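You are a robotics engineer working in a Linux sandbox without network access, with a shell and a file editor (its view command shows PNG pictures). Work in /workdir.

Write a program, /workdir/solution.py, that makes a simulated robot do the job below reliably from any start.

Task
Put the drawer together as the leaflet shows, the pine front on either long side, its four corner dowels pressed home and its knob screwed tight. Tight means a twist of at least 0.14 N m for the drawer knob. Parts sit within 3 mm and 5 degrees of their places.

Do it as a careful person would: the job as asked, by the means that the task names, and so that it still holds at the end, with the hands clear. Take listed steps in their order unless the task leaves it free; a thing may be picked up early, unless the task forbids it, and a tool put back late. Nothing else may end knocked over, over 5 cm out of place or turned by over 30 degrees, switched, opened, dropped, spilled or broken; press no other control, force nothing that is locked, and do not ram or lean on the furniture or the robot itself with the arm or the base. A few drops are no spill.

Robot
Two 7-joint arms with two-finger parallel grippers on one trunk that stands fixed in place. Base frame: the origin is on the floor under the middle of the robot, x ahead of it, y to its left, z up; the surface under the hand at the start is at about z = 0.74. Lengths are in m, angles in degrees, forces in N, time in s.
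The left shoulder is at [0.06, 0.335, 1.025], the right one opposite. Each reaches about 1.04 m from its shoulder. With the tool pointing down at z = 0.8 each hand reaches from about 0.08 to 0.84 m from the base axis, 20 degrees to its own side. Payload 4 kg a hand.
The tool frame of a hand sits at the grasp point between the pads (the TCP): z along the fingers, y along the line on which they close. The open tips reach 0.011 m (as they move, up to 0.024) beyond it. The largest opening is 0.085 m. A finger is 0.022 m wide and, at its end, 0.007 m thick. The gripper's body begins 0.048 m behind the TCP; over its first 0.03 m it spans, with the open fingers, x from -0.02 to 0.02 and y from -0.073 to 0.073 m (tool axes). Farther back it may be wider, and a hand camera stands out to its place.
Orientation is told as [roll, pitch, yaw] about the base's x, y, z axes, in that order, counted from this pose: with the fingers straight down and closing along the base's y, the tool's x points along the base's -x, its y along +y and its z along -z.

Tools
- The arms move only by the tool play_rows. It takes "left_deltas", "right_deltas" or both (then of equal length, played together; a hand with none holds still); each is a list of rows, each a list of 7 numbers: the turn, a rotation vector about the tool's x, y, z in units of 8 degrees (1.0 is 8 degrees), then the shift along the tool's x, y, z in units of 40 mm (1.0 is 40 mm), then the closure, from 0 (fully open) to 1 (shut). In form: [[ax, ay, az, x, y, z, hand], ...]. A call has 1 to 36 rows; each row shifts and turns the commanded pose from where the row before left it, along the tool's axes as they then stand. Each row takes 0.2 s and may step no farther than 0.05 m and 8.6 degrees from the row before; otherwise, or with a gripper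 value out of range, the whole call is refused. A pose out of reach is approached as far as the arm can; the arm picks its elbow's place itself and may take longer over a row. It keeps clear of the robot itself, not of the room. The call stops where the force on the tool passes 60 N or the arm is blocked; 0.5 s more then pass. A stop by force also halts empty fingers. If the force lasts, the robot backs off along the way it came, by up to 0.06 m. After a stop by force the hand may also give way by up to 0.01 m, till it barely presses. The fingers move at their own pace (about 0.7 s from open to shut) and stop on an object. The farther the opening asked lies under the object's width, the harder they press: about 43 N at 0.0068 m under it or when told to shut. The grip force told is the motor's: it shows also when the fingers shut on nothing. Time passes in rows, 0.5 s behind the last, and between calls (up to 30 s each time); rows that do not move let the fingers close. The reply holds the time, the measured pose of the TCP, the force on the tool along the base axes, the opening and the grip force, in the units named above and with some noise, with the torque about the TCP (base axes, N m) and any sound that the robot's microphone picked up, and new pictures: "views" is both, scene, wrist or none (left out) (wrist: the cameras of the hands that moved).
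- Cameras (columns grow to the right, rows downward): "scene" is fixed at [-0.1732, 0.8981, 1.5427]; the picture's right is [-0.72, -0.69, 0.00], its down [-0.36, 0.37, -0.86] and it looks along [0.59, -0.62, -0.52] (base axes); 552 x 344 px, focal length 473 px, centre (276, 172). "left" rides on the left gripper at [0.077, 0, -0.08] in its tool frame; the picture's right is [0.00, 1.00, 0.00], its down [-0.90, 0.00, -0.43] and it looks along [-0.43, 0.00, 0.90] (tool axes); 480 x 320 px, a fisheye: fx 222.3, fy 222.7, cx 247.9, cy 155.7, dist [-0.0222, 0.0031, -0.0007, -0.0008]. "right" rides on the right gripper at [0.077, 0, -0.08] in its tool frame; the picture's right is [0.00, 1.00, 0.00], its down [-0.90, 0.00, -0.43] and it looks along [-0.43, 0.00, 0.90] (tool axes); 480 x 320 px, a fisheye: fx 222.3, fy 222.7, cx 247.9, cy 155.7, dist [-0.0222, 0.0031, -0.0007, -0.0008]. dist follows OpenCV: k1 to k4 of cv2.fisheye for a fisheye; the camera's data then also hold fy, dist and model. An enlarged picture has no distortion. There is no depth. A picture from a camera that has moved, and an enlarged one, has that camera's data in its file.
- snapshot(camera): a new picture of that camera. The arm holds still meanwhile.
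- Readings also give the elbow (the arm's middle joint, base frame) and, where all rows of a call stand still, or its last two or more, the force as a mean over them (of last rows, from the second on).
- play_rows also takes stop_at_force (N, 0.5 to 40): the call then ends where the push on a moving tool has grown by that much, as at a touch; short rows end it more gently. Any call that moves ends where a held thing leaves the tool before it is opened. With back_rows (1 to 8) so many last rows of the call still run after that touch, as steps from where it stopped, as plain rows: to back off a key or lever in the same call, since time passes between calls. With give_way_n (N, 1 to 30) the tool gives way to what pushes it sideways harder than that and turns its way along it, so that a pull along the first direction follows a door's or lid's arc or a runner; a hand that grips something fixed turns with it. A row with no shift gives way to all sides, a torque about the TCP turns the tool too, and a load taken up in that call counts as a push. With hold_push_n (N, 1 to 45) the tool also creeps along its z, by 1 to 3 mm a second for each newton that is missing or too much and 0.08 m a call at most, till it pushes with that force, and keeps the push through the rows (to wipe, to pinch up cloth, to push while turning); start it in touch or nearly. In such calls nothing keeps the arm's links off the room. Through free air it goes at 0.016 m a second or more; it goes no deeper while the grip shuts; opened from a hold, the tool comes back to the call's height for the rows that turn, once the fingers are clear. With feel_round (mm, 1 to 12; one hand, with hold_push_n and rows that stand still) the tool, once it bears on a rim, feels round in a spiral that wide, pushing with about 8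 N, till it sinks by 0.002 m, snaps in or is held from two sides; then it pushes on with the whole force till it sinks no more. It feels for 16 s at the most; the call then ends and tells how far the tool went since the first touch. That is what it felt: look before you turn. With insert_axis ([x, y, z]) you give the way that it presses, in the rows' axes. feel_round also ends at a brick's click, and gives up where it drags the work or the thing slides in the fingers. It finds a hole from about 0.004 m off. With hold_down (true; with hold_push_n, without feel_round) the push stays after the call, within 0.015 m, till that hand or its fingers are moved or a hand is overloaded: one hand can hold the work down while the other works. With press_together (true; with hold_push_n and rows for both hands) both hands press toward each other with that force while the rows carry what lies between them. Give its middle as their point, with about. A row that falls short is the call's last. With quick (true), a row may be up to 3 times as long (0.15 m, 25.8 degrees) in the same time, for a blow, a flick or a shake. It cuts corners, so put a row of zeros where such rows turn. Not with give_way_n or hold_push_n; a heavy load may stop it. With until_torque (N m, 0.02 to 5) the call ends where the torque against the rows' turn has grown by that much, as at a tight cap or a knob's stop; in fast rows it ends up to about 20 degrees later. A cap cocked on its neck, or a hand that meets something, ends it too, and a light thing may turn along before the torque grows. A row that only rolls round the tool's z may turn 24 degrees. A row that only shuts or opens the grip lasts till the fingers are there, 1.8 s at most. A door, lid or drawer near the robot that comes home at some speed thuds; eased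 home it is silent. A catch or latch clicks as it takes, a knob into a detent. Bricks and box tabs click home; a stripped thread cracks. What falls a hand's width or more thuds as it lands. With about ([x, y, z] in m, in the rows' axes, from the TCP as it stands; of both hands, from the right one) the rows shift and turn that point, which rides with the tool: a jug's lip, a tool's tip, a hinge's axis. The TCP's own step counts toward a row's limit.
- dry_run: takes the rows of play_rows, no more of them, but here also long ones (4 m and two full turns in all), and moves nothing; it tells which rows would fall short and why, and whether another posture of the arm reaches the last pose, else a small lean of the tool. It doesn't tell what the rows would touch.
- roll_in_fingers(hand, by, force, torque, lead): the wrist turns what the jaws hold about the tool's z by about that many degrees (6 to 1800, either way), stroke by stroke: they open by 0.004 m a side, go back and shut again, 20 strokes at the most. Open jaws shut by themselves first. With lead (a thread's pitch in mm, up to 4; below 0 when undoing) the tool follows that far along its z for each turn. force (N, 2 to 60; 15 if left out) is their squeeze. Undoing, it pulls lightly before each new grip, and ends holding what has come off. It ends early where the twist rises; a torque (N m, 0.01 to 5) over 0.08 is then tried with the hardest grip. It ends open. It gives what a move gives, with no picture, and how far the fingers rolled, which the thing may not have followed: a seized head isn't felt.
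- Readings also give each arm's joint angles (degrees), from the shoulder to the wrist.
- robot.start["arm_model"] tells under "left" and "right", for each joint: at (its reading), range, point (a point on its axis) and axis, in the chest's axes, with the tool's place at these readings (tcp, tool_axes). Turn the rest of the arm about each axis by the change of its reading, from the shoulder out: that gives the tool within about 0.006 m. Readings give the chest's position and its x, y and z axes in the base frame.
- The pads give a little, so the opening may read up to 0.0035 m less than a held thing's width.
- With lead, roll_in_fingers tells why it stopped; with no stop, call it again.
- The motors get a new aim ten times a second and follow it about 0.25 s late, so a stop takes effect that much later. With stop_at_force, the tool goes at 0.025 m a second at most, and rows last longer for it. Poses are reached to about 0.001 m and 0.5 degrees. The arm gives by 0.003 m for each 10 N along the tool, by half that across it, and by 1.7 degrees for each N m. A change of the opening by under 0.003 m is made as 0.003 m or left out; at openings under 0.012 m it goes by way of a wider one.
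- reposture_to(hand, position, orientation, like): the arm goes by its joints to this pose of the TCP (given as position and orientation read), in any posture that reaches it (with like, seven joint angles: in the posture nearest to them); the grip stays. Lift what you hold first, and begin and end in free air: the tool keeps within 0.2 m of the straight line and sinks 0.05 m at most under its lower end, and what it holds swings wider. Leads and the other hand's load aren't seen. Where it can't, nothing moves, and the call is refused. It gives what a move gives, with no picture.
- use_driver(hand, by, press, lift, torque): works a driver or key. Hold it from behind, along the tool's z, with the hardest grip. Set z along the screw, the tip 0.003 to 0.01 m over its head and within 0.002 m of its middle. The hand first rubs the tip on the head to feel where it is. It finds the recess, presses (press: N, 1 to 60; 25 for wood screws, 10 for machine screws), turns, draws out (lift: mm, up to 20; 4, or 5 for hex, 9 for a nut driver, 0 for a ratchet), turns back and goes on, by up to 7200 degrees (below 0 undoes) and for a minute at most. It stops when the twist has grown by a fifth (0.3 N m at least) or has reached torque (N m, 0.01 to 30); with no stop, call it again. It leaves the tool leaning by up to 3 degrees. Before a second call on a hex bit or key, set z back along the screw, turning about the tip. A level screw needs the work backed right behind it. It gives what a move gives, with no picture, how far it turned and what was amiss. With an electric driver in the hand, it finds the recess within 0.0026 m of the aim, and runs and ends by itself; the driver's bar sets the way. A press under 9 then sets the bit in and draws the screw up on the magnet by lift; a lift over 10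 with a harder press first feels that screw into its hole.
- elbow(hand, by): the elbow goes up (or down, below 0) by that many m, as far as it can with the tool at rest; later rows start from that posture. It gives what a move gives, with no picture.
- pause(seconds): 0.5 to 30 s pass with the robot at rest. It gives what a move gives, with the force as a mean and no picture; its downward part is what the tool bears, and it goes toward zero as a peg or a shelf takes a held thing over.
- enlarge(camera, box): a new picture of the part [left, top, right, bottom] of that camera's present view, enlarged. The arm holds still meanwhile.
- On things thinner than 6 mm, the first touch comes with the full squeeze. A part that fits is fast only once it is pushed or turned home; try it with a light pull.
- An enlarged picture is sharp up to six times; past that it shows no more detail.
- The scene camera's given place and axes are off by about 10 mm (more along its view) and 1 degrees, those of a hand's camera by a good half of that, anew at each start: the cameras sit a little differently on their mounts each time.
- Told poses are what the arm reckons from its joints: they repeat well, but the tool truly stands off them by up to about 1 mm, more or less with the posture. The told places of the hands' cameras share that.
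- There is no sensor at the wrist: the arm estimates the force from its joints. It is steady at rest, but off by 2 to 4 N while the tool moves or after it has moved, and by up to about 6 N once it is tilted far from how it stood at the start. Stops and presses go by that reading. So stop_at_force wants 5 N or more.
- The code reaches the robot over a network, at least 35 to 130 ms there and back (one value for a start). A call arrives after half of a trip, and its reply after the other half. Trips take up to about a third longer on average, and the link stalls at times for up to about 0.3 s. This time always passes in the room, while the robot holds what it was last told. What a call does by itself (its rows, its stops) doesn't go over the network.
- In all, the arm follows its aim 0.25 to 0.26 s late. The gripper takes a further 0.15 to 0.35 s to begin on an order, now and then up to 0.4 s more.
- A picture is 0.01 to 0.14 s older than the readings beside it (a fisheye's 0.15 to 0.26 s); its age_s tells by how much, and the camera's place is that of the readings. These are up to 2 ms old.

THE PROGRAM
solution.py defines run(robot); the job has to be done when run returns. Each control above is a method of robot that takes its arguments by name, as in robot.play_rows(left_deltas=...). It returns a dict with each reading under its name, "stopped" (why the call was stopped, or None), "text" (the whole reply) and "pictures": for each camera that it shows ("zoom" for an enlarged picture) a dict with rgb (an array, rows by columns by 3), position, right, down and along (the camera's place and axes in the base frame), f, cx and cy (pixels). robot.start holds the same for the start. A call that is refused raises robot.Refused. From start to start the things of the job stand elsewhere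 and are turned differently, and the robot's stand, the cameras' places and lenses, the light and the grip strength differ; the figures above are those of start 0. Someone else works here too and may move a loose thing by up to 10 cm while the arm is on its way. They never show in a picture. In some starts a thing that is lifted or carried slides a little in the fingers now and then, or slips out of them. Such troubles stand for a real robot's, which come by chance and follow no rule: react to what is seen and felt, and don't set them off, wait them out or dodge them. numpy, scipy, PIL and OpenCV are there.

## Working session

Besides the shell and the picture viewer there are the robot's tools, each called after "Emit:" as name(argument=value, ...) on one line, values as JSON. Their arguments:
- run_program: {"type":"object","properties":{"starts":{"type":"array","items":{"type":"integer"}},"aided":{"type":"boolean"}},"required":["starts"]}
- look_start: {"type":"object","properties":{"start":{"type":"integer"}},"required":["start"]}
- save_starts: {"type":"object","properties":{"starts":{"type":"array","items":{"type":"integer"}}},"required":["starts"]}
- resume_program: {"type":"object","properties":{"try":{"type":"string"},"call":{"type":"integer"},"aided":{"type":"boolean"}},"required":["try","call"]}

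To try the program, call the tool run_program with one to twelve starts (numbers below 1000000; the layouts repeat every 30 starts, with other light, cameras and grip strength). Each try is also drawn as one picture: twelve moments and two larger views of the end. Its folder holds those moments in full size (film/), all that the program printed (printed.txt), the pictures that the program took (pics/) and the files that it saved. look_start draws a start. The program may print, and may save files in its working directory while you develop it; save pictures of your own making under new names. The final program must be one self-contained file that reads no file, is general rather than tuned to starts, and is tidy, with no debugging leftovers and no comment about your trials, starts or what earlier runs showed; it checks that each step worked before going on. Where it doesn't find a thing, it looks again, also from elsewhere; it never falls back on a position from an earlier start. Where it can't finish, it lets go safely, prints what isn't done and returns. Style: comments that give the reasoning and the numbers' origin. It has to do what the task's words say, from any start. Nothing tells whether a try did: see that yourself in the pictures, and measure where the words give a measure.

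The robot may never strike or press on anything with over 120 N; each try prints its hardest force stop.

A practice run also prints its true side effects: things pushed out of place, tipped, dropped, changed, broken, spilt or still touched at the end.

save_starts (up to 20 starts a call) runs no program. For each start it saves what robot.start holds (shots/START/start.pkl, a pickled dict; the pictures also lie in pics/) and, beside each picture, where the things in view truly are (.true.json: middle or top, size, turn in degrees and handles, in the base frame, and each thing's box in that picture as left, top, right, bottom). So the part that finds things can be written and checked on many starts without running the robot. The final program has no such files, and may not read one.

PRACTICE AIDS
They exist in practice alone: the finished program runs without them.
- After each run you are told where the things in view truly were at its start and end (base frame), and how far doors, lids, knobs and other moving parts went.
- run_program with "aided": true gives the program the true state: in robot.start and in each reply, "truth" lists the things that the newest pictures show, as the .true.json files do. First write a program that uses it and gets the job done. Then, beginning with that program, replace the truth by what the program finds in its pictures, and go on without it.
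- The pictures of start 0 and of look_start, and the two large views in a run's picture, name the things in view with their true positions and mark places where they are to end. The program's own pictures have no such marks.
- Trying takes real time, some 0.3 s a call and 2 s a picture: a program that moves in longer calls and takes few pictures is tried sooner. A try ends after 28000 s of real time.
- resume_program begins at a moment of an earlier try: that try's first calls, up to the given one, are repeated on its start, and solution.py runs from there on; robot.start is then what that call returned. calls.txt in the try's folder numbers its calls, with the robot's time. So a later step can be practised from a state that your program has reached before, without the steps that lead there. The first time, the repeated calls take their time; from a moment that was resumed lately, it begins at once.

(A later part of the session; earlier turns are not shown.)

```bash
cd /workdir && cat src/e_plan.py
```

```text
# ---------------------------------------------------------------- room for the hands

def tips(width):
    """How far the fingertips stand beyond the TCP: they swing on 57 mm links, 24 mm out when shut."""
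    return 0.024 - 0.057 + np.sqrt(0.057 ** 2 - (width / 2 - 0.006) ** 2)


class Hull:
    """Boxes round a hand in its tool frame, as measured in the other hand's pictures."""
    stuff, boxes = "hand", np.zeros((0, 2, 3))

    def __init__(self, width):
        self.width, half, tip = width, width / 2 / MM, tips(width) / MM
        levels, inner, outer = [tip - 38, tip - 46, tip - 56, -48, -64, -85], [half, half * 0.8, half * 0.4, 0, 0], half + np.array([24, 33, 45, 58, 70])
        self.fingers = MM * np.array([span([-11, 11], [s * half, s * (half + thick)], z) for s in (-1, 1)
                                      for thick, z in ((7, [tip - 5, tip]), (12, [tip - 22, tip - 5]), (15, [tip - 38, tip - 22]))])
        self.links = MM * np.array([span([-20, 20], [s * inner[k], s * min(outer[k], 73)], levels[k:k + 2]) for s in (-1, 1) for k in range(5)])
        self.body = MM * np.array([span([-38, 38], [-38, 38], [-135, -85]), span([-52, -30], [-17, 17], [-122, -82]),
                                   span([30, 100], [-14, 14], [-118, -82]), span([38, 87], [-45, 45], [-178, -132]),
                                   span([-46, 46], [-46, 46], [-355, -135])])
        self.pegs = np.r_[self.fingers, self.links, self.body]
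        grow = np.array([[-1], [1]]) * MM
        self.finger_points = skin(self.fingers, 4 * MM)
        self.arm_points = np.r_[skin(self.links + 2 * grow, 7 * MM), skin(self.body + 8 * grow, 18 * MM)]
        self.points = np.r_[self.finger_points, self.arm_points]
        self.corners = skin(np.r_[self.fingers[::3], self.links[::5], self.body[2::2]], 1.0)


hull = lru_cache(None)(lambda millimetres: Hull(millimetres * MM))


def hull_at(width):
    return hull(int(round(np.clip(width, 0, OPENING) / MM)))


def carry_all(poses, points):
    return points @ poses[:, :3, :3].transpose(0, 2, 1) + poses[:, None, :3, 3]


class Ground:
    """The height of everything on the table, in 1 mm cells. What is clear of it stays clear going straight up."""
    CORNER, CELLS = np.array([0.15, -0.75]), (1000, 1500)

    def __init__(self, things, board):
        self.table = carry(board, BOARD.bounds)[0, 2]
        heights = np.full(self.CELLS, self.table, np.float32)
        points = np.vstack([np.zeros((0, 3))] + [carry(thing.pose, thing.shape.surface) for thing in things])
        points = points[np.argsort(points[:, 2])]
        heights[self.cells(points)] = points[:, 2]
        # The leaflet leans back on its stand behind the board.
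        behind = self.CORNER[0] + np.arange(self.CELLS[0]) * MM - carry(board, [0.245, 0, 0])[0]
        heights = np.maximum(heights, (self.table + np.clip(3 * behind, 0, 0.35))[:, None]).astype(np.float32)
        self.maps = [cv2.dilate(heights, cv2.getStructuringElement(cv2.MORPH_ELLIPSE if size > 3 else cv2.MORPH_RECT, (size, size))) for size in (3, 7, 25)]
        self.maps.append(cv2.erode(self.maps[0], np.ones((7, 7))))

    def height(self, points, berth=0):
        """The ground under `points`, widened by 1, 3 or 12 mm (berth 0, 1, 2) or narrowed by 2 mm (berth 3)."""
        return self.maps[berth][self.cells(points)]

    def cells(self, points):
        return tuple(np.clip(((points[..., a] - self.CORNER[a]) / MM).astype(int), 0, self.CELLS[a] - 1) for a in range(2))

    def gap(self, poses, points, berth=0):
        """For each pose, the least height of `points` over the ground."""
        points = carry_all(np.reshape(poses, (-1, 4, 4)), points)
        return (points[..., 2] - self.height(points, berth)).min(1)

    def bears(self, poses, points, within):
        """Whether a thing could rest at each pose: it neither floats nor lies far inside the ground."""
        points = carry_all(poses, points)
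        return (((points[..., 2] - self.height(points, 1)).min(1) < within)
                & ((points[..., 2] < self.height(points, 3) - within).mean(1) < 0.1))


def strain(hand, poses):
    """How awkward each pose is for the arm; 10 and more is out of its range. It takes the elbow to be up."""
    def beyond(value, easy, limit):
        return 10 * np.maximum((value - easy) / (limit - easy), 0) ** 3

    def angle(a, b):
        return np.degrees(np.arccos(np.clip((unit(a) * unit(b)).sum(-1), -1, 1)))

    along, (elbow, wrist) = poses[..., :3, 2], hand.limbs(poses)
    length = norm(wrist - hand.shoulder, axis=-1)
    hinge = np.cross(wrist - elbow, along)
    fifth, sixth, seventh = angle(hinge, np.cross([0, 0, 1], wrist - hand.shoulder)), angle(wrist - elbow, along), angle(hinge, -poses[..., :3, 1])
    # The wrist may also bend backward, with the joints before and behind it turned by half a turn; it returns from that badly.
    twist = np.minimum(beyond(fifth, 50, 165) + beyond(seventh, 80, 155), 1 + beyond(180 - fifth, 30, 165) + beyond(180 - seventh, 60, 155))
    return (beyond(length, 0.6, 0.722) + beyond(length, 0.38, 0.265) + beyond(sixth, 70, 115) + twist + beyond(angle(along, np.array([0, 0, -1])), 10, 125)
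            + beyond(-hand.side * wrist[..., 1], -0.05, 0.35) + beyond(norm(wrist[..., :2], axis=-1), 0.32, 0.17))


# ---------------------------------------------------------------- grips

Grip = namedtuple("Grip", "pose width centre firm")     # tool in the part's frame; centre and RMS radius of the contact
RIM, RIM_IN_HAND = np.array([[0, 0, 5.5], [0, 0, 15]]) * MM      # the knob is held by the rim of its head, 8 mm from the fingertips


@lru_cache(None)
def grips(shape):
    """All the ways to pinch a shape, as one Grip of arrays."""
    if shape is KNOB:
        poses = np.array([shift(*RIM) @ turn("y", angle) @ turn("z", flip) @ shift(*-RIM_IN_HAND) for angle in range(0, 181, 10) for flip in (0, 180)])
        return Grip(poses, np.full(len(poses), 26 * MM), np.tile(RIM, (len(poses), 1)), np.full(len(poses), 8 * MM))
    found, pegs = [], shape.surface[len(shape.points):]
    # Besides square across its faces, a leaning panel can be pinched by its two long edges, and a dowel by its ends.
    for roll, angle in [*itertools.product([0] if shape is DOWEL else (0, 60, 75, 90, 105, 120), range(0, 360, 15)), *[(90, 90)] * (shape is DOWEL)]:
        frame = turn("x", roll) @ turn("y", angle)
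        points = shape.points @ frame[:3, :3]
        low, high = points[:, 1].min(), points[:, 1].max()
        faces = [points[abs(points[:, 1] - side) < 0.3 * MM] for side in (low, high)]
        proud = pegs @ frame[:3, :3]
        proud = proud[abs(proud[:, 1] - (low + high) / 2) > (high - low) / 2]
        tip, step = tips(high - low), 2 * MM if shape is DOWEL else 8 * MM
        for across in np.arange(-15, 16) * step:
            under = [face[abs(face[:, 0] - across) < 10.5 * MM] for face in faces]
            if not all(map(len, under)):
                continue
            # The part must stay before the links, and before the body and the camera.
            deepest = min(points[(points[:, 0] > across - a) & (points[:, 0] < across + b), 2].min() + room
                          for a, b, room in ((0.022, 0.022, 0.04), (0.105, 0.105, 0.095)))
            deepest = min([deepest, *proud[abs(proud[:, 0] - across) < 0.016, 2] - 2 * MM])
            for depth in max(face[:, 2].min() for face in under) + np.array([3, 4.5, 9, 14, 19, 25]) * MM:
                pads = [face[(face[:, 2] < depth) & (face[:, 2] > depth - 0.037)] for face in under]
                if depth > deepest or not all(map(len, pads)):
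                    break
                a, b = (pad.mean(0) for pad in pads)
                if norm((a - b)[::2]) < 0.62 * (high - low):       # within the pads' friction
                    firm = min(np.sqrt(pad[:, ::2].var(0).sum()) for pad in pads) * min(1, (depth - max(a[2], b[2])) / (4 * MM)) ** 0.5
                    found += [(frame @ shift(across, (low + high) / 2, depth - tip) @ turn("z", flip), high - low,
                               carry(frame, (a + b) / 2), firm * (1 if roll % 90 == 0 else 0.6)) for flip in (0, 180)]
    grip = Grip(*map(np.array, zip(*found)))
    keep = (grip.firm > 1.2 * MM) & (abs(((grip.centre - grip.pose[:, :3, 3]) * grip.pose[:, :3, 0]).sum(1)) < (1 if shape is not DOWEL else 9 * MM))
    return Grip(*(column[keep] for column in grip))


def way_in(poses):
    """The direction from which the jaws come over a thing: as near to straight above as passes between them."""
    closing = poses[..., :3, 1]
    return unit(np.array([0, 0, 1]) - closing * closing[..., 2:])


def room_cost(poses, width, ground):
    """The cost of the crowding at each tool pose (inf: it collides), and how far each jaw may open beyond `width`."""
    cost, spare = np.full(len(poses), np.inf), np.zeros(len(poses))
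    shut = hull_at(width)
    live = np.flatnonzero(ground.gap(poses, shut.finger_points) > 0.3 * MM)
    live = live[ground.gap(poses[live], shut.arm_points) > 0]
    for extra, berth, price in ((7 * MM, 1, 0), (4.5 * MM, 1, 0.3), (4 * MM, 0, 1.0), (2 * MM, 0, 2.5)):
        opened = hull_at(width + 2 * extra)
        backed = poses[live].copy()
        backed[:, :3, 3] += 0.02 * way_in(backed)
        clear = (ground.gap(poses[live], opened.finger_points, berth) > 0.3 * MM) & (ground.gap(backed, opened.finger_points) > 0)
        clear[clear] = ground.gap(poses[live[clear]], opened.arm_points) > 0
        cost[live[clear]], spare[live[clear]] = price, extra
        live = live[~clear]
    return cost, spare


Station = namedtuple("Station", "poses ground tilt")     # equivalent poses of a part; the tool's best tilt there, or None
Choice = namedtuple("Choice", "cost hand width grip tools spares")      # the tool's pose and the jaws' spare room at each station


def lying(part, ground, tilt=None):
    """The station at which a part is now. The grips of a round one are listed for one azimuth only."""
    twins = [turn("z", angle) for angle in range(0, 360, 15)] if isinstance(part.shape, Turned) else [np.eye(4)]
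    return Station([part.pose @ twin for twin in twins], ground, tilt)


def rank(hand, shape, stations, count=1, balance=1.0, allowed=None):
    """The cheapest grips that serve at all the stations. Cheap bounds come first, so that few need the full test."""
    grip = grips(shape)
    sideways = ((grip.centre - grip.pose[:, :3, 3]) * grip.pose[:, :3, 0]).sum(1)
    own = (4 * MM / grip.firm) ** 2 + balance * (grip.centre[:, 0] / 0.02) ** 2 + (sideways / (6 * MM)) ** 2
    if allowed is not None:
        own = np.where(allowed, own, np.inf)
    tools, bounds = [], []
    for station in stations:
        poses = np.array(station.poses)[:, None] @ grip.pose
        cost = strain(hand, poses) + (poses[..., 2, 1] / 0.5) ** 2 + hand.shunned(poses)
        if station.tilt is not None:
            cost += ((np.degrees(np.arctan2(poses[..., 2, 0], -poses[..., 2, 2])) - station.tilt) / 22) ** 2
        cost[(cost > 10) | (poses[..., 2, 2] > -0.2) | np.isinf(own)] = np.inf
        for width in np.unique(grip.width):
            live = np.isfinite(cost) & (grip.width == width)
            cost[live] += np.where(station.ground.gap(poses[live], hull_at(width).corners) > 0, 0, np.inf)
        tools.append(poses)
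        bounds.append(cost)
    least = own + sum(bound.min(0) for bound in bounds)
    found = []
    for index in np.argsort(least)[:np.isfinite(least).sum()][:2500]:
        if len(found) >= count and found[count - 1].cost <= least[index]:
            break
        total, chosen, spares = own[index], [], []
        for station, poses, bound in zip(stations, tools, bounds):
            live = np.flatnonzero(bound[:, index] < bound[:, index].min() + 4)
            cost, spare = room_cost(poses[live, index], grip.width[index], station.ground)
            cost += bound[live, index]
            total += cost.min()
            chosen.append(poses[live[cost.argmin()], index])
            spares.append(spare[cost.argmin()])
            if np.isinf(total):
                break
        else:
            found.append(Choice(total, hand, grip.width[index], grip.pose[index], chosen, spares))
            found.sort(key=lambda choice: choice.cost)
    return found[:count]


def clash(pose, width, other_pose, points, margin):
    """Whether `points`, carried by `other_pose`, come within `margin` of a hand."""
    points = carry(inv(pose) @ other_pose, points)
    return inside(hull_at(width).pegs, points[norm(points[:, :2], axis=1) < 0.105 + margin], margin).any()


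def arms_meet(hand, pose, other, other_pose):
    """Whether two arms, each some 0.1 m thick, come too near each other."""
    a, b = (np.linspace([h.shoulder, *h.limbs(p)], [*h.limbs(p), carry(p, [0, 0, -0.17])], 8).reshape(-1, 3) for h, p in ((hand, pose), (other, other_pose)))
    return norm(a[:, None] - b, axis=2).min() < 0.15


def vantages(hand, target, eyes, ground):
    """Tool poses that put the camera at one of `eyes` and `target` in the part of the picture
    above the fingers (12 degrees over its middle), with their costs."""
    turns = np.array([aiming([0, 0, 0], bearing, tilt) for bearing in range(0, 360, 20) for tilt in (0, 15, 30, 45, 60)])
    poses = np.repeat(turns[None], len(eyes), 0)
    poses[..., :3, 3] = np.array(eyes)[:, None] - turns[:, :3, :3] @ CAMERA[:3, 3]
    poses = poses.reshape(-1, 4, 4)
    x, y, z = np.einsum("ni,nij->jn", target - (poses @ CAMERA)[:, :3, 3], (poses @ CAMERA)[:, :3, :3])
    cost = strain(hand, poses) + (np.degrees(np.arctan2(x, z)) / 22) ** 2 + ((np.degrees(np.arctan2(y, z)) + 12) / 8) ** 2 + hand.shunned(poses)
    poses, cost = poses[cost < 10], cost[cost < 10]
    clear = (ground.gap(poses, hull_at(OPENING).points[::3], 2) > 0.03) & (poses[:, 2, 3] > ground.table + 0.12)
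    return poses[clear], cost[clear]


def meeting(giver, taker, shape, spot, ground):
    """The part's pose over `spot` at which two hands with these grips are most at ease, and its cost."""
    poses = np.tile(shift(*spot), (6000, 1, 1))
    poses[:, :3, :3] = Rotation.random(len(poses), 0).as_matrix()
    cost = 0
    for choice in (giver, taker):
        tools = poses @ choice.grip
        cost = cost + strain(choice.hand, tools) + choice.hand.shunned(tools) + 2 * (1 + choice.hand.side * tools[:, 1, 2]) ** 2
    pose = poses[cost.argmin()]
    points = np.vstack([shape.points] + [carry(choice.grip, hull_at(choice.width + 0.02).points) for choice in (giver, taker)])
    return up(0.03 - ground.gap(pose, points, 2)[0]) @ pose, cost.min()


def handovers(giver, taker, shape, here, there, spot):
    """Pairs of grips by which one hand picks a part up near an end and the other takes it from there."""
    along = grips(shape).centre[:, shape.bounds[1].argmax()] / shape.bounds[1].max()
    picks = [choice for side in (-1, 1) for least in (0.5, 0.75)
             for choice in rank(giver, shape, [here], 8, 0.05, side * along > least)]
    seats = rank(taker, shape, [there], 16) if picks else []
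    found = []
    for first, second in sorted(itertools.product(picks, seats), key=lambda pair: pair[0].cost + pair[1].cost):
        wide, points = first.width + 0.016, hull_at(second.width + 0.02).points
        if not any(clash(first.grip @ up(-a), wide, second.grip @ up(-b), points, 3 * MM) for a, b in ((0, 0), (0, 0.03), (0.03, 0))):
            pose, cost = meeting(first, second, shape, spot, here.ground)
            found.append((first.cost + second.cost + cost, first, second, pose))
            if len(found) == 12:
                break
    return found


# ---------------------------------------------------------------- shoving what cannot be gripped

Shove = namedtuple("Shove", "cost hand width tool stroke on_top")


def strokes_into_open(part, rest, hands):
    """The best few level moves of a part toward room and reach, with their costs. `rest` is the ground without it."""
    points = carry(part.pose, part.shape.points[::5])
    crowd = cv2.GaussianBlur(np.clip(rest.maps[0] - points[:, 2].max(), 0, 0.05), None, 20)      # 20 mm: half the breadth of a hand's links

    def hardship(stroke):
        tool = aiming(part.middle + stroke + [0, 0, 0.02], 0)
        return 600 * crowd[rest.cells(points + stroke)].mean() + min(strain(hand, tool) for hand in hands)

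    found = []
    for azimuth in range(0, 360, 15):
        way = turn("z", azimuth)[:3, 0]
        gaps = rest.gap([shift(*way * k * 4 * MM) for k in range(16)], points, 3)
        lengths = np.flatnonzero(np.cumprod(gaps > min(gaps[0], 0) - 2 * MM))[4:] * 4 * MM
        found += sorted(((hardship(way * length) - hardship(0) + 20 * length, way * length) for length in lengths), key=lambda pair: pair[0])[:1]
    return sorted(found, key=lambda pair: pair[0])[:10]


def shoves(hand, part, strokes, ground, rest):
    """Ways to do `strokes` with one fingertip: from behind the part or, by friction, from on top. An open hand can straddle a wall."""
    random, count = np.random.default_rng(len(hand.failures)), 5000
    points = carry(part.pose, part.shape.points)
    tops = points[points[:, 2] > ground.height(points) - MM]
    for (gain, stroke), width in itertools.product(strokes if len(tops) else [], (0.0, 0.07)):
        way, hand_hull, spots = unit(stroke), hull_at(width), random.choice(tops, count)
        rolls = part.shape is DOWEL and abs(way @ part.pose[:3, 2]) < 0.9
        behind = random.choice([0, 8, 11, 15, 20][rolls:], count) * MM
        leans = random.normal(size=(count, 3)) * [1, 1, 0] * random.choice([0, 0.2, 0.45], (count, 1))
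        poses = np.array([aiming([0, 0, 0], bearing) for bearing in range(0, 360, 15)])[random.integers(0, 24, count)]
        poses[:, :3, :3] = Rotation.from_rotvec(leans).as_matrix() @ poses[:, :3, :3]
        tip = np.c_[random.uniform(-6, 6, count) * MM, random.choice([-1, 1], count) * (width / 2 + 3.5 * MM), np.full(count, tips(width))]
        poses[:, :3, 3] = spots - behind[:, None] * way - np.einsum("nij,nj->ni", poses[:, :3, :3], tip)
        # Pushed off its middle, the part turns rather than moves.
        lever = np.cross(spots - part.middle, way)[:, 2] / part.shape.bounds[1].max()
        cost = gain + strain(hand, poses) + hand.shunned(poses) + 2 * lever ** 2 + 2 * (behind == 0) + 3 * norm(leans, axis=1) ** 2 + 4 * width
        for batch in np.array_split(np.argsort(cost)[:(cost < gain + 12).sum()], 10):
            sunk = ground.gap(poses[batch], hand_hull.points) - MM if len(batch) else np.zeros(0)
            poses[batch, 2, 3] -= sunk
            for k in batch[np.where(behind[batch] > 0, sunk > 3 * MM, sunk > -4 * MM)]:
                path = [shift(*way * length) @ poses[k] for length in np.arange(0, behind[k] + norm(stroke), 4 * MM)]
                if rest.gap(path, hand_hull.points).min() > (0 if behind[k] else 3 * MM):
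                    tight = ground.gap(poses[k], hand_hull.points, 1)[0] < -MM
                    yield Shove(cost[k] + 1.5 * tight, hand, width, poses[k], way * (norm(stroke) + max(behind[k] - 7 * MM, 0)), not behind[k])
                    if not tight:
                        break
            else:
                continue
            break
```

```bash
cd /workdir && cat src/h_job.py
```

```text
# ---------------------------------------------------------------- the job

PITCH = 0.8 * MM      # of the knob's thread, from how far it advances in a turn
TIGHT = 0.22          # N m: the 0.14 asked for, and the scatter of the readings


def cheapest(choices):
    return min(choices, key=lambda choice: choice[0], default=None)


class Job(Scene):

    def prepare(self):
        self.lay_out(self.find_bottom())
        self.calibrate()
        for y in (-230, 0, 240):
            self.survey((self.board.pose @ place(55, y, 0))[:3, 3], 0.17)

    def free_spot(self, y=0):
        """On the bare table between the board and the robot."""
        return (self.board.pose @ place(-190, y, -24))[:3, 3]

    # ---- taking

    def fetch(self, part):
        """Gets the part into a hand, in a grip by which it can go in; returns that grip's Choice."""
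        shape, ground = part.shape, self.ground(part)
        here = lying(part, ground)
        # Tilted by 20 degrees, a hand's camera sees both what it holds and where that goes.
        there = Station([self.seat(part, part.release) @ twin for twin in shape.twins], ground, 50 if shape is KNOB else 20)
        direct, relay = cheapest(choice for hand in self.hands for choice in rank(hand, shape, [here, there])), None
        if shape is not KNOB and (not direct or direct.cost > 12):
            spot = self.free_spot() + [0, 0, 0.08]
            relay = cheapest(plan for hand in self.hands for plan in handovers(hand, self.other(hand), shape, here, there, spot))
        if relay and (not direct or relay[0] + 4 < direct.cost):
            _, first, second, pose = relay
            self.pick(part, first)
            self.hand_over(part, first, second, pose)
            return second
        if direct:
            self.pick(part, direct)
            return direct
        self.turn_over(part, here)
        raise Mishap(f"the {part.name} had to be moved for a better grip")

    def turn_over(self, part, here):
        """Takes the part by any grip and lays it on the free table, as handily as that grip allows."""
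        flat = [turn("x", 90), turn("x", 270)]
        attitudes = {DOWEL: [[turn("y", 90)]], KNOB: [[np.eye(4)], [turn("y", 70)]], TROUGH: [[np.eye(4)], flat]}.get(part.shape, [flat])
        # A hand reaches farther if it leans; a part that stands high enough can be pinched 10 degrees askew.
        tall = np.ptp(corners_of(part)[:, 2]) > 15 * MM and isinstance(part.shape, Blocks)
        askew = here._replace(poses=[part.pose @ turn("x", roll) for roll in (-10, 10)])
        for rests, source in itertools.product(attitudes, [here, askew][:1 + tall]):
            poses = np.array([shift(*self.free_spot(y)) @ turn("z", yaw) @ rest for y in (-90, 90) for yaw in range(0, 360, 30) for rest in rests])
            poses[:, 2, 3] += 3 * MM - here.ground.gap(poses, part.shape.points)
            choice = cheapest(choice for hand in self.hands for choice in rank(hand, part.shape, [source, Station(poses, here.ground, None)], 1, 0.2))
            if choice:
                self.pick(part, choice)
                return self.set_down(choice.hand, choice.tools[1])
        self.shove(part)

    def shove(self, part):
        """Moves a part that no grip can reach out of its corner, with a fingertip."""
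        ground, rest = self.ground(), self.ground(part)
        strokes = strokes_into_open(part, rest, self.hands)
        plan = cheapest(plan for hand in self.hands for plan in shoves(hand, part, strokes, ground, rest))
        if not plan:
            raise Mishap(f"there is no room to grip the {part.name}")
        hand = plan.hand
        hand.failures.append(plan.tool)       # should one more shove be needed, it is a different one
        self.travel(hand, up(0.06) @ plan.tool, plan.width)
        self.check(hand, hand.settle(up(0.012) @ plan.tool) if rest.gap(plan.tool, hull_at(plan.width).points, 1) > 0 else hand.settle(up(0.055) @ plan.tool))
        hand.go(up(-4 * MM * plan.on_top) @ plan.tool, step=0.004, stop_at_force=6)
        if hand.miss(plan.tool)[0][2] < 2.5 * MM:
            if plan.on_top:     # some 5 N
                hand.go(up(-3 * MM) @ hand.aim, rest=1)
            hand.go(shift(*plan.stroke) @ hand.aim, step=0.004, stop_at_force=10)
            part.pose = shift(*plan.stroke) @ part.pose
        part.lost = True
        hand.withdraw(0.06)

    def reach_for(self, part, choice):
        hand, goal, before = choice.hand, choice.tools[0], part.middle
        back = way_in(goal)
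        self.travel(hand, shift(*0.045 * back) @ goal, choice.width + 2 * choice.spares[0])
        # The part may have been moved since it was last seen.
        self.confirm(part, [self.look(hand, corners_of(part, 0.01))])
        if part.lost or norm(part.middle - before) > 3.5 * MM:
            raise Mishap(f"the {part.name} has moved")
        goal = shift(*part.middle - before) @ goal
        self.check(hand, hand.settle(shift(*0.028 * back) @ goal, 0.1 * choice.spares[0]))
        if hand.go(goal, step=0.004, rest=1, stop_at_force=8) and norm(hand.miss(goal)[0]) > 2 * MM:
            hand.failures.append(goal)
            raise Mishap("the fingers met something")
        self.grasp(hand, part, goal @ inv(choice.grip), choice.width)

    def pick(self, part, choice):
        self.reach_for(part, choice)
        part.seated = False
        self.check(choice.hand, choice.hand.go(up(0.02) @ choice.hand.aim, step=0.01))

    def grasp(self, hand, part, pose, width):
        opening = hand.width
        hand.jaws(0)
        # The pads give by up to 3.5 mm.
        if not -3.6 * MM < hand.width - width < 3 * MM:
            hand.failures.append(hand.pose)
            hand.jaws(opening)
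            raise Mishap(f"the fingers did not get the {part.name}")
        held = inv(hand.pose) @ pose
        across = carry(held, part.shape.points)[:, 1]
        self.loads[hand] = part, shift(y=-(across.min() + across.max()) / 2) @ held       # the jaws centre it

    def hand_over(self, part, first, second, pose):
        giver, taker = first.hand, second.hand
        self.travel(giver, pose @ first.grip)
        self.things()
        self.travel(taker, part.pose @ second.grip @ up(-0.14), second.width + 0.02, yielding=False)
        try:
            for distance in (0.075, 0.045):
                self.check(taker, taker.go(part.pose @ second.grip @ up(-distance), rest=2))
                self.sight(giver, [self.look(hand, corners_of(part, 0.01)) for hand in (taker, giver)])
            goal = part.pose @ second.grip
            if clash(giver.pose, first.width + 0.016, goal, hull_at(taker.width).points, 0.0):
                raise Mishap(f"the {part.name} has shifted too far to be handed over")
            self.check(taker, taker.settle(goal @ up(-0.04), 0.7 * MM))
            self.check(taker, taker.go(goal, step=0.004, rest=1, stop_at_force=10))
            self.grasp(taker, part, part.pose, second.width)
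        except Mishap:
            taker.go(taker.aim @ up(-0.12), step=0.02)
            self.park(taker)
            raise
        del self.loads[giver]
        giver.jaws(first.width + 0.016)
        self.check(giver, giver.go(giver.aim @ up(-0.12), step=0.02))
        self.park(giver)

    def sight(self, hand, views):
        """Measures anew how the part lies in the hand, where it can slide along the pads and pivot between them."""
        part, _ = self.loads[hand]
        others, frame = self.things(part), hand.pose @ up(tips(hand.width) - 0.01)
        self.still_held(hand)
        found = []
        for doubt, starts in (([3, 1.2, 3, 0.7, 2.5, 0.7], 80), ([7, 1.5, 7, 3, 8, 1.5], 400)):
            pose = fit([part], others, views, frame, doubt, starts) @ part.pose
            found.append((evidence([part.at(pose)], others, views)[1], pose))
            if found[-1][0] > 0.65:
                break
        share, pose = max(found, key=lambda result: result[0])
        if share < 0.42:
            raise Mishap(f"the {part.name} is not in the fingers as it should be")
        part.pose, self.loads[hand] = pose, (part, inv(hand.pose) @ pose)

    @staticmethod
    def still_held(hand, stopped=None):
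        if hand.width < 2 * MM or "left the tool" in (stopped or ""):
            raise Mishap(f"the part slipped out of the {hand.name} hand")

    # ---- putting in

    def watch(self, hand, part):
        """Posts the free hand so that its camera sees the part from the side: the working hand's own sees it edge on."""
        other, tool = self.other(hand), hand.aim
        ground = Ground(self.things(), self.board.pose)
        target = (part.middle + self.seat(part)[:3, 3]) / 2
        eyes = [target + distance * toward(azimuth, elevation) for distance in (0.24, 0.29) for azimuth in range(0, 360, 15) for elevation in (30, 40, 50)]
        poses, cost = vantages(other, target, eyes, ground)
        sight = unit((poses @ CAMERA)[:, :3, 3] - target)
        cost += 8 * (1 - abs(sight @ tool[:3, 1])) ** 2 + 3 * norm(poses[:, :3, 3] - other.aim[:3, 3], axis=1)
        if part.shape is KNOB:      # the drawer would hide it
            cost += 20 * np.maximum(0.2 - sight @ self.seat(part)[:3, 2], 0)
        lowered = shift(*self.seat(part)[:3, 3] - part.middle) @ tool
        for pose in poses[np.argsort(cost)[:200]]:
            if not (any(clash(working, OPENING, pose, hull_at(OPENING).points, 0.04) for working in (tool, lowered, up(0.06) @ tool))
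                    or self.course(other, pose, ground, OPENING)[1]):
                return self.travel(other, pose, OPENING, yielding=False, ground=ground)
        hand.failures.append(lowered)
        raise Mishap("there is no place to watch from")

    def close_ups(self, part):
        """Pictures of the part and its seat by both cameras, corrected by what they show of the drawer."""
        points = np.r_[corners_of(part, 0.012), corners_of(part.at(self.seat(part)), 0.012)]
        return self.register([self.look(hand, points) for hand in self.hands], [thing for thing in self.drawer() if thing is not part], 1.2)

    def put_in(self, part, choice):
        """Brings the held part over its seat, lines it up by sight and lowers it by touch."""
        hand, axis = choice.hand, self.seat(part)[:3, 2]
        twin = inv(self.seat(part, part.release)) @ choice.tools[-1] @ inv(choice.grip)

        def tool(height):
            return self.seat(part, height) @ twin @ inv(self.loads[hand][1])

        def left_to_go():
            return (hand.pose @ self.loads[hand][1] - self.seat(part, part.release))[:3, 3] @ axis

        # A part may have slid by 6 mm and pivoted by 4 degrees, which is 14 mm at its end.
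        self.travel(hand, tool(part.entry + 0.016))
        self.watch(hand, part)
        views = self.close_ups(part)
        self.sight(hand, views)
        if wrong_way_round(part, self.things(part), views):
            raise Mishap(f"the {part.name} is held the wrong way round")
        for _ in range(4):
            for _ in range(4):
                self.check(hand, hand.settle(tool(part.entry + 0.005), 0.7 * MM))
                held = self.loads[hand][1]
                self.sight(hand, self.close_ups(part))
                if np.ptp([carry(pose, part.shape.points[::7]) for pose in (held, self.loads[hand][1])], axis=0).max() < 2 * MM:
                    break
            self.check(hand, hand.settle(tool(part.entry + 0.002), 0.35 * MM))
            for feel in (False, True):
                if feel:
                    self.feel_round(hand, part)
                depth = max(left_to_go(), 0) + 1.5 * MM
                self.still_held(hand, hand.go(shift(*-depth * axis) @ hand.aim, step=0.002, rest=1, stop_at_force=8))
                if left_to_go() > 1.2 * MM:     # it may be home all the same, if it has slid in the fingers
                    self.sight(hand, self.close_ups(part))
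                if left_to_go() < 1.5 * MM:
                    return
            self.check(hand, hand.go(shift(*(part.entry - part.release + 0.005 - left_to_go()) * axis) @ hand.aim, step=0.01))
        hand.failures.append(choice.tools[-1])
        raise Mishap(f"the {part.name} does not go in")

    def feel_round(self, hand, part):
        """The part bears on a rim; it is moved round, lightly pressed, so that it slips in."""
        frame = self.seat(part)[:3, :3]
        if part.shape is KNOB:      # a small circle that ends where it began, since the stud would take the drawer along
            ring = np.r_[[[0, 0, -2]], circle(0.8, -2, 8), circle(1.4, -2.5, 10), [[0, 0, -2]]] * MM
            self.still_held(hand, hand.go(*[shift(*frame @ offset) @ hand.aim for offset in ring]))
        else:
            self.still_held(hand, hand.go(hand.aim, rest=1, hold_push_n=14, feel_round=3, insert_axis=(-frame[:, 2] @ hand.aim[:3, :3]).tolist()))
            hand.aim = hand.pose

    def let_go(self, hand, width):
        self.things()
        del self.loads[hand]
        hand.jaws(width)
        self.check(hand, hand.go(shift(*0.035 * way_in(hand.aim)) @ hand.aim, step=0.012, rest=2))

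    def entered(self, part):
        """Whether the part is on its way into its seat, so that pushing (or turning) alone can bring it home."""
        height = self.height(part)
        return -2.5 * MM < height < part.entry - 2 * MM and self.off_seat(part, part.pose, height) < (3 * MM if isinstance(part.shape, Turned) else 3 * MM + height)

    def inspect(self, part):
        """Measures a part that has been let go over its seat; returns by how much it stands proud."""
        part.pose = self.seat(part, part.release / 2)
        views, others = self.close_ups(part), self.things(part)
        poses = [fit([part.at(pose)], others, views, pose, [1, 0.7, 3, 1, 1.5, 0.5], 40) @ pose
                 for pose in (self.seat(part, height) for height in np.arange(0, part.release + 0.009, 0.008))]
        share, part.pose = max(((evidence([part.at(pose)], others, views)[1], pose) for pose in poses), key=lambda result: result[0])
        if share < 0.42 or not self.entered(part):
            part.lost = True
            raise Mishap(f"the {part.name} is not in its place")
        return carry(inv(self.seat(part)) @ part.pose, part.shape.bounds * [1, 0, 0])[:, 2].max()

    def presser(self, point):
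        """The hand that presses best on `point`, and the pose in which its shut fingertips stand upright there."""
        goals = [(hand, aiming(point + [0, 0, tips(0)], heading(point - hand.shoulder))) for hand in self.hands]
        return cheapest((strain(hand, up(0.02) @ goal) + hand.shunned(goal) + 6 * norm(hand.aim[:3, 3] - point), hand, goal) for hand, goal in goals)[1:]

    def press(self, hand, goal, force):
        """Pushes straight down at `goal`, in steps, until the force is reached or something snaps."""
        self.travel(hand, up(0.008) @ goal, 0.0)
        unloaded, hand.heard = hand.force[2], ""
        hand.go(up(-0.025) @ goal, step=0.002, stop_at_force=8)
        for _ in range(25):
            pushed, off, lag = hand.force[2] - unloaded, hand.miss(goal)[0] * [1, 1, 0], hand.miss(hand.aim)[0][2]
            if pushed > force - 1.5 or "snap" in hand.heard or norm(off) > 7 * MM:
                break
            # The arm gives by 0.3 to 0.9 mm a newton and counts as blocked from 36 mm on; its own push control gets some 7 N farther.
            if lag > 0.03 and pushed < 43 and hand.go(hand.aim, rest=8, hold_push_n=45):
                break
            # As the arm gives, the fingertips creep outward, which is taken back.
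            deeper = np.clip(min(0.35 * MM * (force - pushed), 0.031 - lag), 1.5 * MM, 6 * MM)
            if hand.go(shift(*-off) @ up(-deeper) @ hand.aim, step=0.003, rest=1):
                break
        hand.go(up(0.025) @ goal, step=0.01, rest=2)
        hand.aim = hand.pose

    def push_home(self, part):
        """Presses on the part until it is home: a dowel snaps in over its last millimetre, the others are a loose fit."""
        for _ in range(3):
            if self.inspect(part) < 1.3 * MM and part.shape is not DOWEL:
                return
            top = carry(part.pose, part.shape.points)
            top = top[top[:, 2] > top[:, 2].max() - 0.5 * MM].mean(0)
            hand, goal = self.presser(top + 0.25 * (part.middle - top) * [1, 1, 0])
            # Push fits take up to 45 N, the reading may be 6 N off, and the robot stops at 60 N.
            self.press(hand, goal, 56 if part.shape is DOWEL else 18)
            if "snap" in hand.heard:
                return
            hand.go(hand.aim, width=0.04)
            self.watch(hand, part)
        if self.inspect(part) > (0.6 if part.shape is DOWEL else 2) * MM:
            part.jammed = part.shape is not DOWEL
            raise Mishap(f"the {part.name} is not home")

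    def screw(self, hand, part):
        """Turns the knob by swinging the hand round the stud: 48 mm over the table, the hand cannot lie along it."""
        self.things()
        start, axis, ground, gap = hand.aim, -self.seat(part)[:3, 2], self.ground(part), max(0.0, self.height(part))
        del self.loads[hand]
        self.park(self.other(hand))

        def swung(angle, advance):
            return shift(*advance * axis) @ about(carry(start, RIM_IN_HAND), spin(axis * angle)) @ start

        def limit(sign):
            poses = np.array([swung(sign * angle, gap) for angle in range(4, 45, 4)])
            return sign * 4 * np.cumprod((strain(hand, poses) < 7) & (ground.gap(poses, hull_at(0.035).points) > 0)).sum()

        def sweep(a, b, width):
            """Sets the jaws and swings. The hand keeps a little ahead of the thread, and more so till that has caught."""
            advance = min(turned / 360 * PITCH, gap) + (1.0 if turned < 100 else 0.4) * MM
            self.check(hand, hand.go(hand.aim, *[swung(angle, advance) for angle in np.linspace(a, b, abs(b - a) // 8 + 2)[1:]], width=width * MM))
            log("   sweep", turned, width, hand.force, hand.readings[hand.name + "_grasp_force"])
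            if width < 26 and hand.readings[hand.name + "_grasp_force"] < 4:
                raise Mishap("the knob is not between the fingers")

        low, high, turned, twists = limit(-1), limit(1), 0, [0, 0, 0]
        if high - low < 30:
            hand.failures.append(start)
            raise Mishap("there is no room to turn the knob")
        sweep(0, high, 23.5)
        sweep(high, 0, 33)
        # A swing off the stud's axis would drag the drawer about, so the hand centres itself on the freed knob.
        self.confirm(part, [self.look(hand, corners_of(part, 0.012))])
        if part.lost:
            raise Mishap("the knob has come off")
        log("range", low, high, gap, (carry(part.pose, RIM) - carry(start, RIM_IN_HAND)) * 1e3, (carry(part.pose, RIM) - carry(hand.pose, RIM_IN_HAND)) * 1e3)
        start = shift(*carry(part.pose, RIM) - carry(start, RIM_IN_HAND)) @ start
        sweep(0, low, 33)
        while turned < gap / PITCH * 360:
            sweep(low, high, 23.5)
            sweep(high, low, 33)
            turned += high - low
        # The pads slip at 0.01 N m for each newton of squeeze, which spares the thread: 20 mm makes some 35 N.
        while np.mean(twists[-3:]) < TIGHT and len(twists) < 18:
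            sweep(low, high, 20 if len(twists) < 12 else 0)
            # The reading jumps by 0.15 N m with each move, so the twist is what goes when the fingers open.
            moment, force = hand.moment, hand.force
            hand.jaws(0.033)
            twists.append((hand.moment - moment + np.cross(hand.pose[:3, 3] - carry(hand.pose, RIM_IN_HAND), hand.force - force)) @ axis)
            log("twist", round(twists[-1], 2), hand.force - force)
            sweep(high, low, 33)
        sweep(low, 0, 33)
        self.check(hand, hand.go(shift(*-0.02 * axis) @ hand.aim, step=0.012, rest=2))
        self.watch(hand, part)
        proud = self.inspect(part)
        if proud > 1.5 * MM or np.mean(twists[-3:]) < TIGHT:
            part.jammed = proud > max(gap - 0.7 * MM, 3.5 * MM)       # the thread has not caught
            raise Mishap("the knob is not tight")

    # ---- the whole

    def install(self, part):
        if part.jammed or not self.entered(part):
            part.jammed = False
            choice = self.fetch(part)
            hand = choice.hand
            self.put_in(part, choice)
            if part.shape is not KNOB:
                self.let_go(hand, choice.width + 2 * choice.spares[-1])
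        elif part.shape is KNOB:
            choice = cheapest(choice for hand in self.hands for choice in rank(hand, KNOB, [lying(part, self.ground(part), 45)]))
            if not choice:
                raise Mishap("there is no room to grip the knob")
            hand = choice.hand
            self.reach_for(part, choice)
        else:
            hand, goal = self.presser(part.middle + [0, 0, 0.05])
            self.travel(hand, goal, 0.04)
            self.watch(hand, part)
        if part.shape is KNOB:
            self.screw(hand, part)
        else:
            self.push_home(part)
        part.pose, part.seated = self.seat(part), True

    def set_down(self, hand, goal):
        """Lowers what the hand holds at `goal` until it touches, and lets go."""
        self.travel(hand, up(0.012) @ goal)
        room = self.ground().gap(hand.aim, hull_at(hand.width + 0.012).points)[0]
        hand.go(up(-min(0.018, room - MM)) @ hand.aim, step=0.003, stop_at_force=6)
        part = self.loads[hand][0]
        self.let_go(hand, hand.width + 0.012)
        part.lost = True

    def put_aside(self, hand):
        """Sets what the hand holds on the free table, at the attitude that it has."""
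        self.things()
        part, held = self.loads[hand]
        poses = np.array([shift(*self.free_spot(y)) @ turn("z", yaw) @ shift(*-part.middle) @ hand.aim for y in (-120, 0, 120) for yaw in range(0, 360, 20)])
        poses[:, 2, 3] += 3 * MM - self.ground().gap(poses, np.r_[carry(held, part.shape.points), hull_at(hand.width + 0.012).points])
        self.set_down(hand, poses[(strain(hand, poses) + 20 * poses[:, 2, 3] + hand.shunned(poses)).argmin()])

    def free_hands(self):
        """Whatever a hand still holds is put aside, or else let go where it is; then the hands rise."""
        self.things()
        for hand in self.hands:
            hand.aim = hand.pose
            if hand in self.loads and hand.width > 2 * MM:
                try:
                    part = self.loads[hand][0]
                    if part.shape is not KNOB or not self.entered(part):
                        self.check(hand, hand.go(shift(*0.02 * self.seat(part)[:3, 2]) @ hand.aim, step=0.01))
                        self.put_aside(hand)
                except Mishap:
                    if hand.width > 2 * MM:
                        hand.go(up(-0.08) @ hand.aim, step=0.005, stop_at_force=6)
                    self.things()
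            if hand in self.loads:
                self.loads.pop(hand)[0].lost = True
                if hand.width > 2 * MM:
                    hand.jaws(hand.width + 0.01)
            if hand.aim[2, 3] < self.bottom.middle[2] + 0.12:
                hand.withdraw(0.06)

    def recover(self, part):
        """Finds out where things lie now: round where the part was, then farther and farther away."""
        self.free_hands()
        self.survey(np.r_[part.middle[:2], self.bottom.middle[2]], 0.11 if isinstance(part.shape, Turned) else 0.15)
        regions = [(self.board.pose @ place(x, y, 0))[:3, 3] for x in (-170, 70) for y in range(-440, 441, 220)]
        for centre in sorted(regions, key=lambda centre: norm(centre - part.middle)):
            if any(other.lost for other in self.parts):
                self.survey(centre, 0.17)

    def assemble(self):
        attempts = dict.fromkeys(self.parts, 0)
        while not all(part.seated for part in self.parts):
            part = next(part for part in self.parts if not part.seated)
            attempts[part] += 1
            if attempts[part] > 10:
                return
            try:
                if part.lost:
                    raise Mishap(f"the {part.name} has not been found")
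                self.install(part)
                if all(other.seated for other in self.parts):
                    self.survey(self.bottom.middle, 0.14)
            except Mishap as mishap:
                print(f"Trying again: {mishap}.")
                try:
                    self.recover(part)
                    attempts[part] += 3 * part.lost
                except Mishap as further:
                    print(f"While looking again: {further}.")


def run(robot):
    job = Job(robot)
    try:
        job.prepare()
        job.assemble()
        job.free_hands()
        for hand in job.hands:
            job.park(hand)
    except Mishap as mishap:
        print(f"Stopped: {mishap}.")
    missing = [part.name for part in job.parts if not part.seated]
    print("Not done: " + ", ".join(missing) + "." if missing else "The drawer is assembled.")
```

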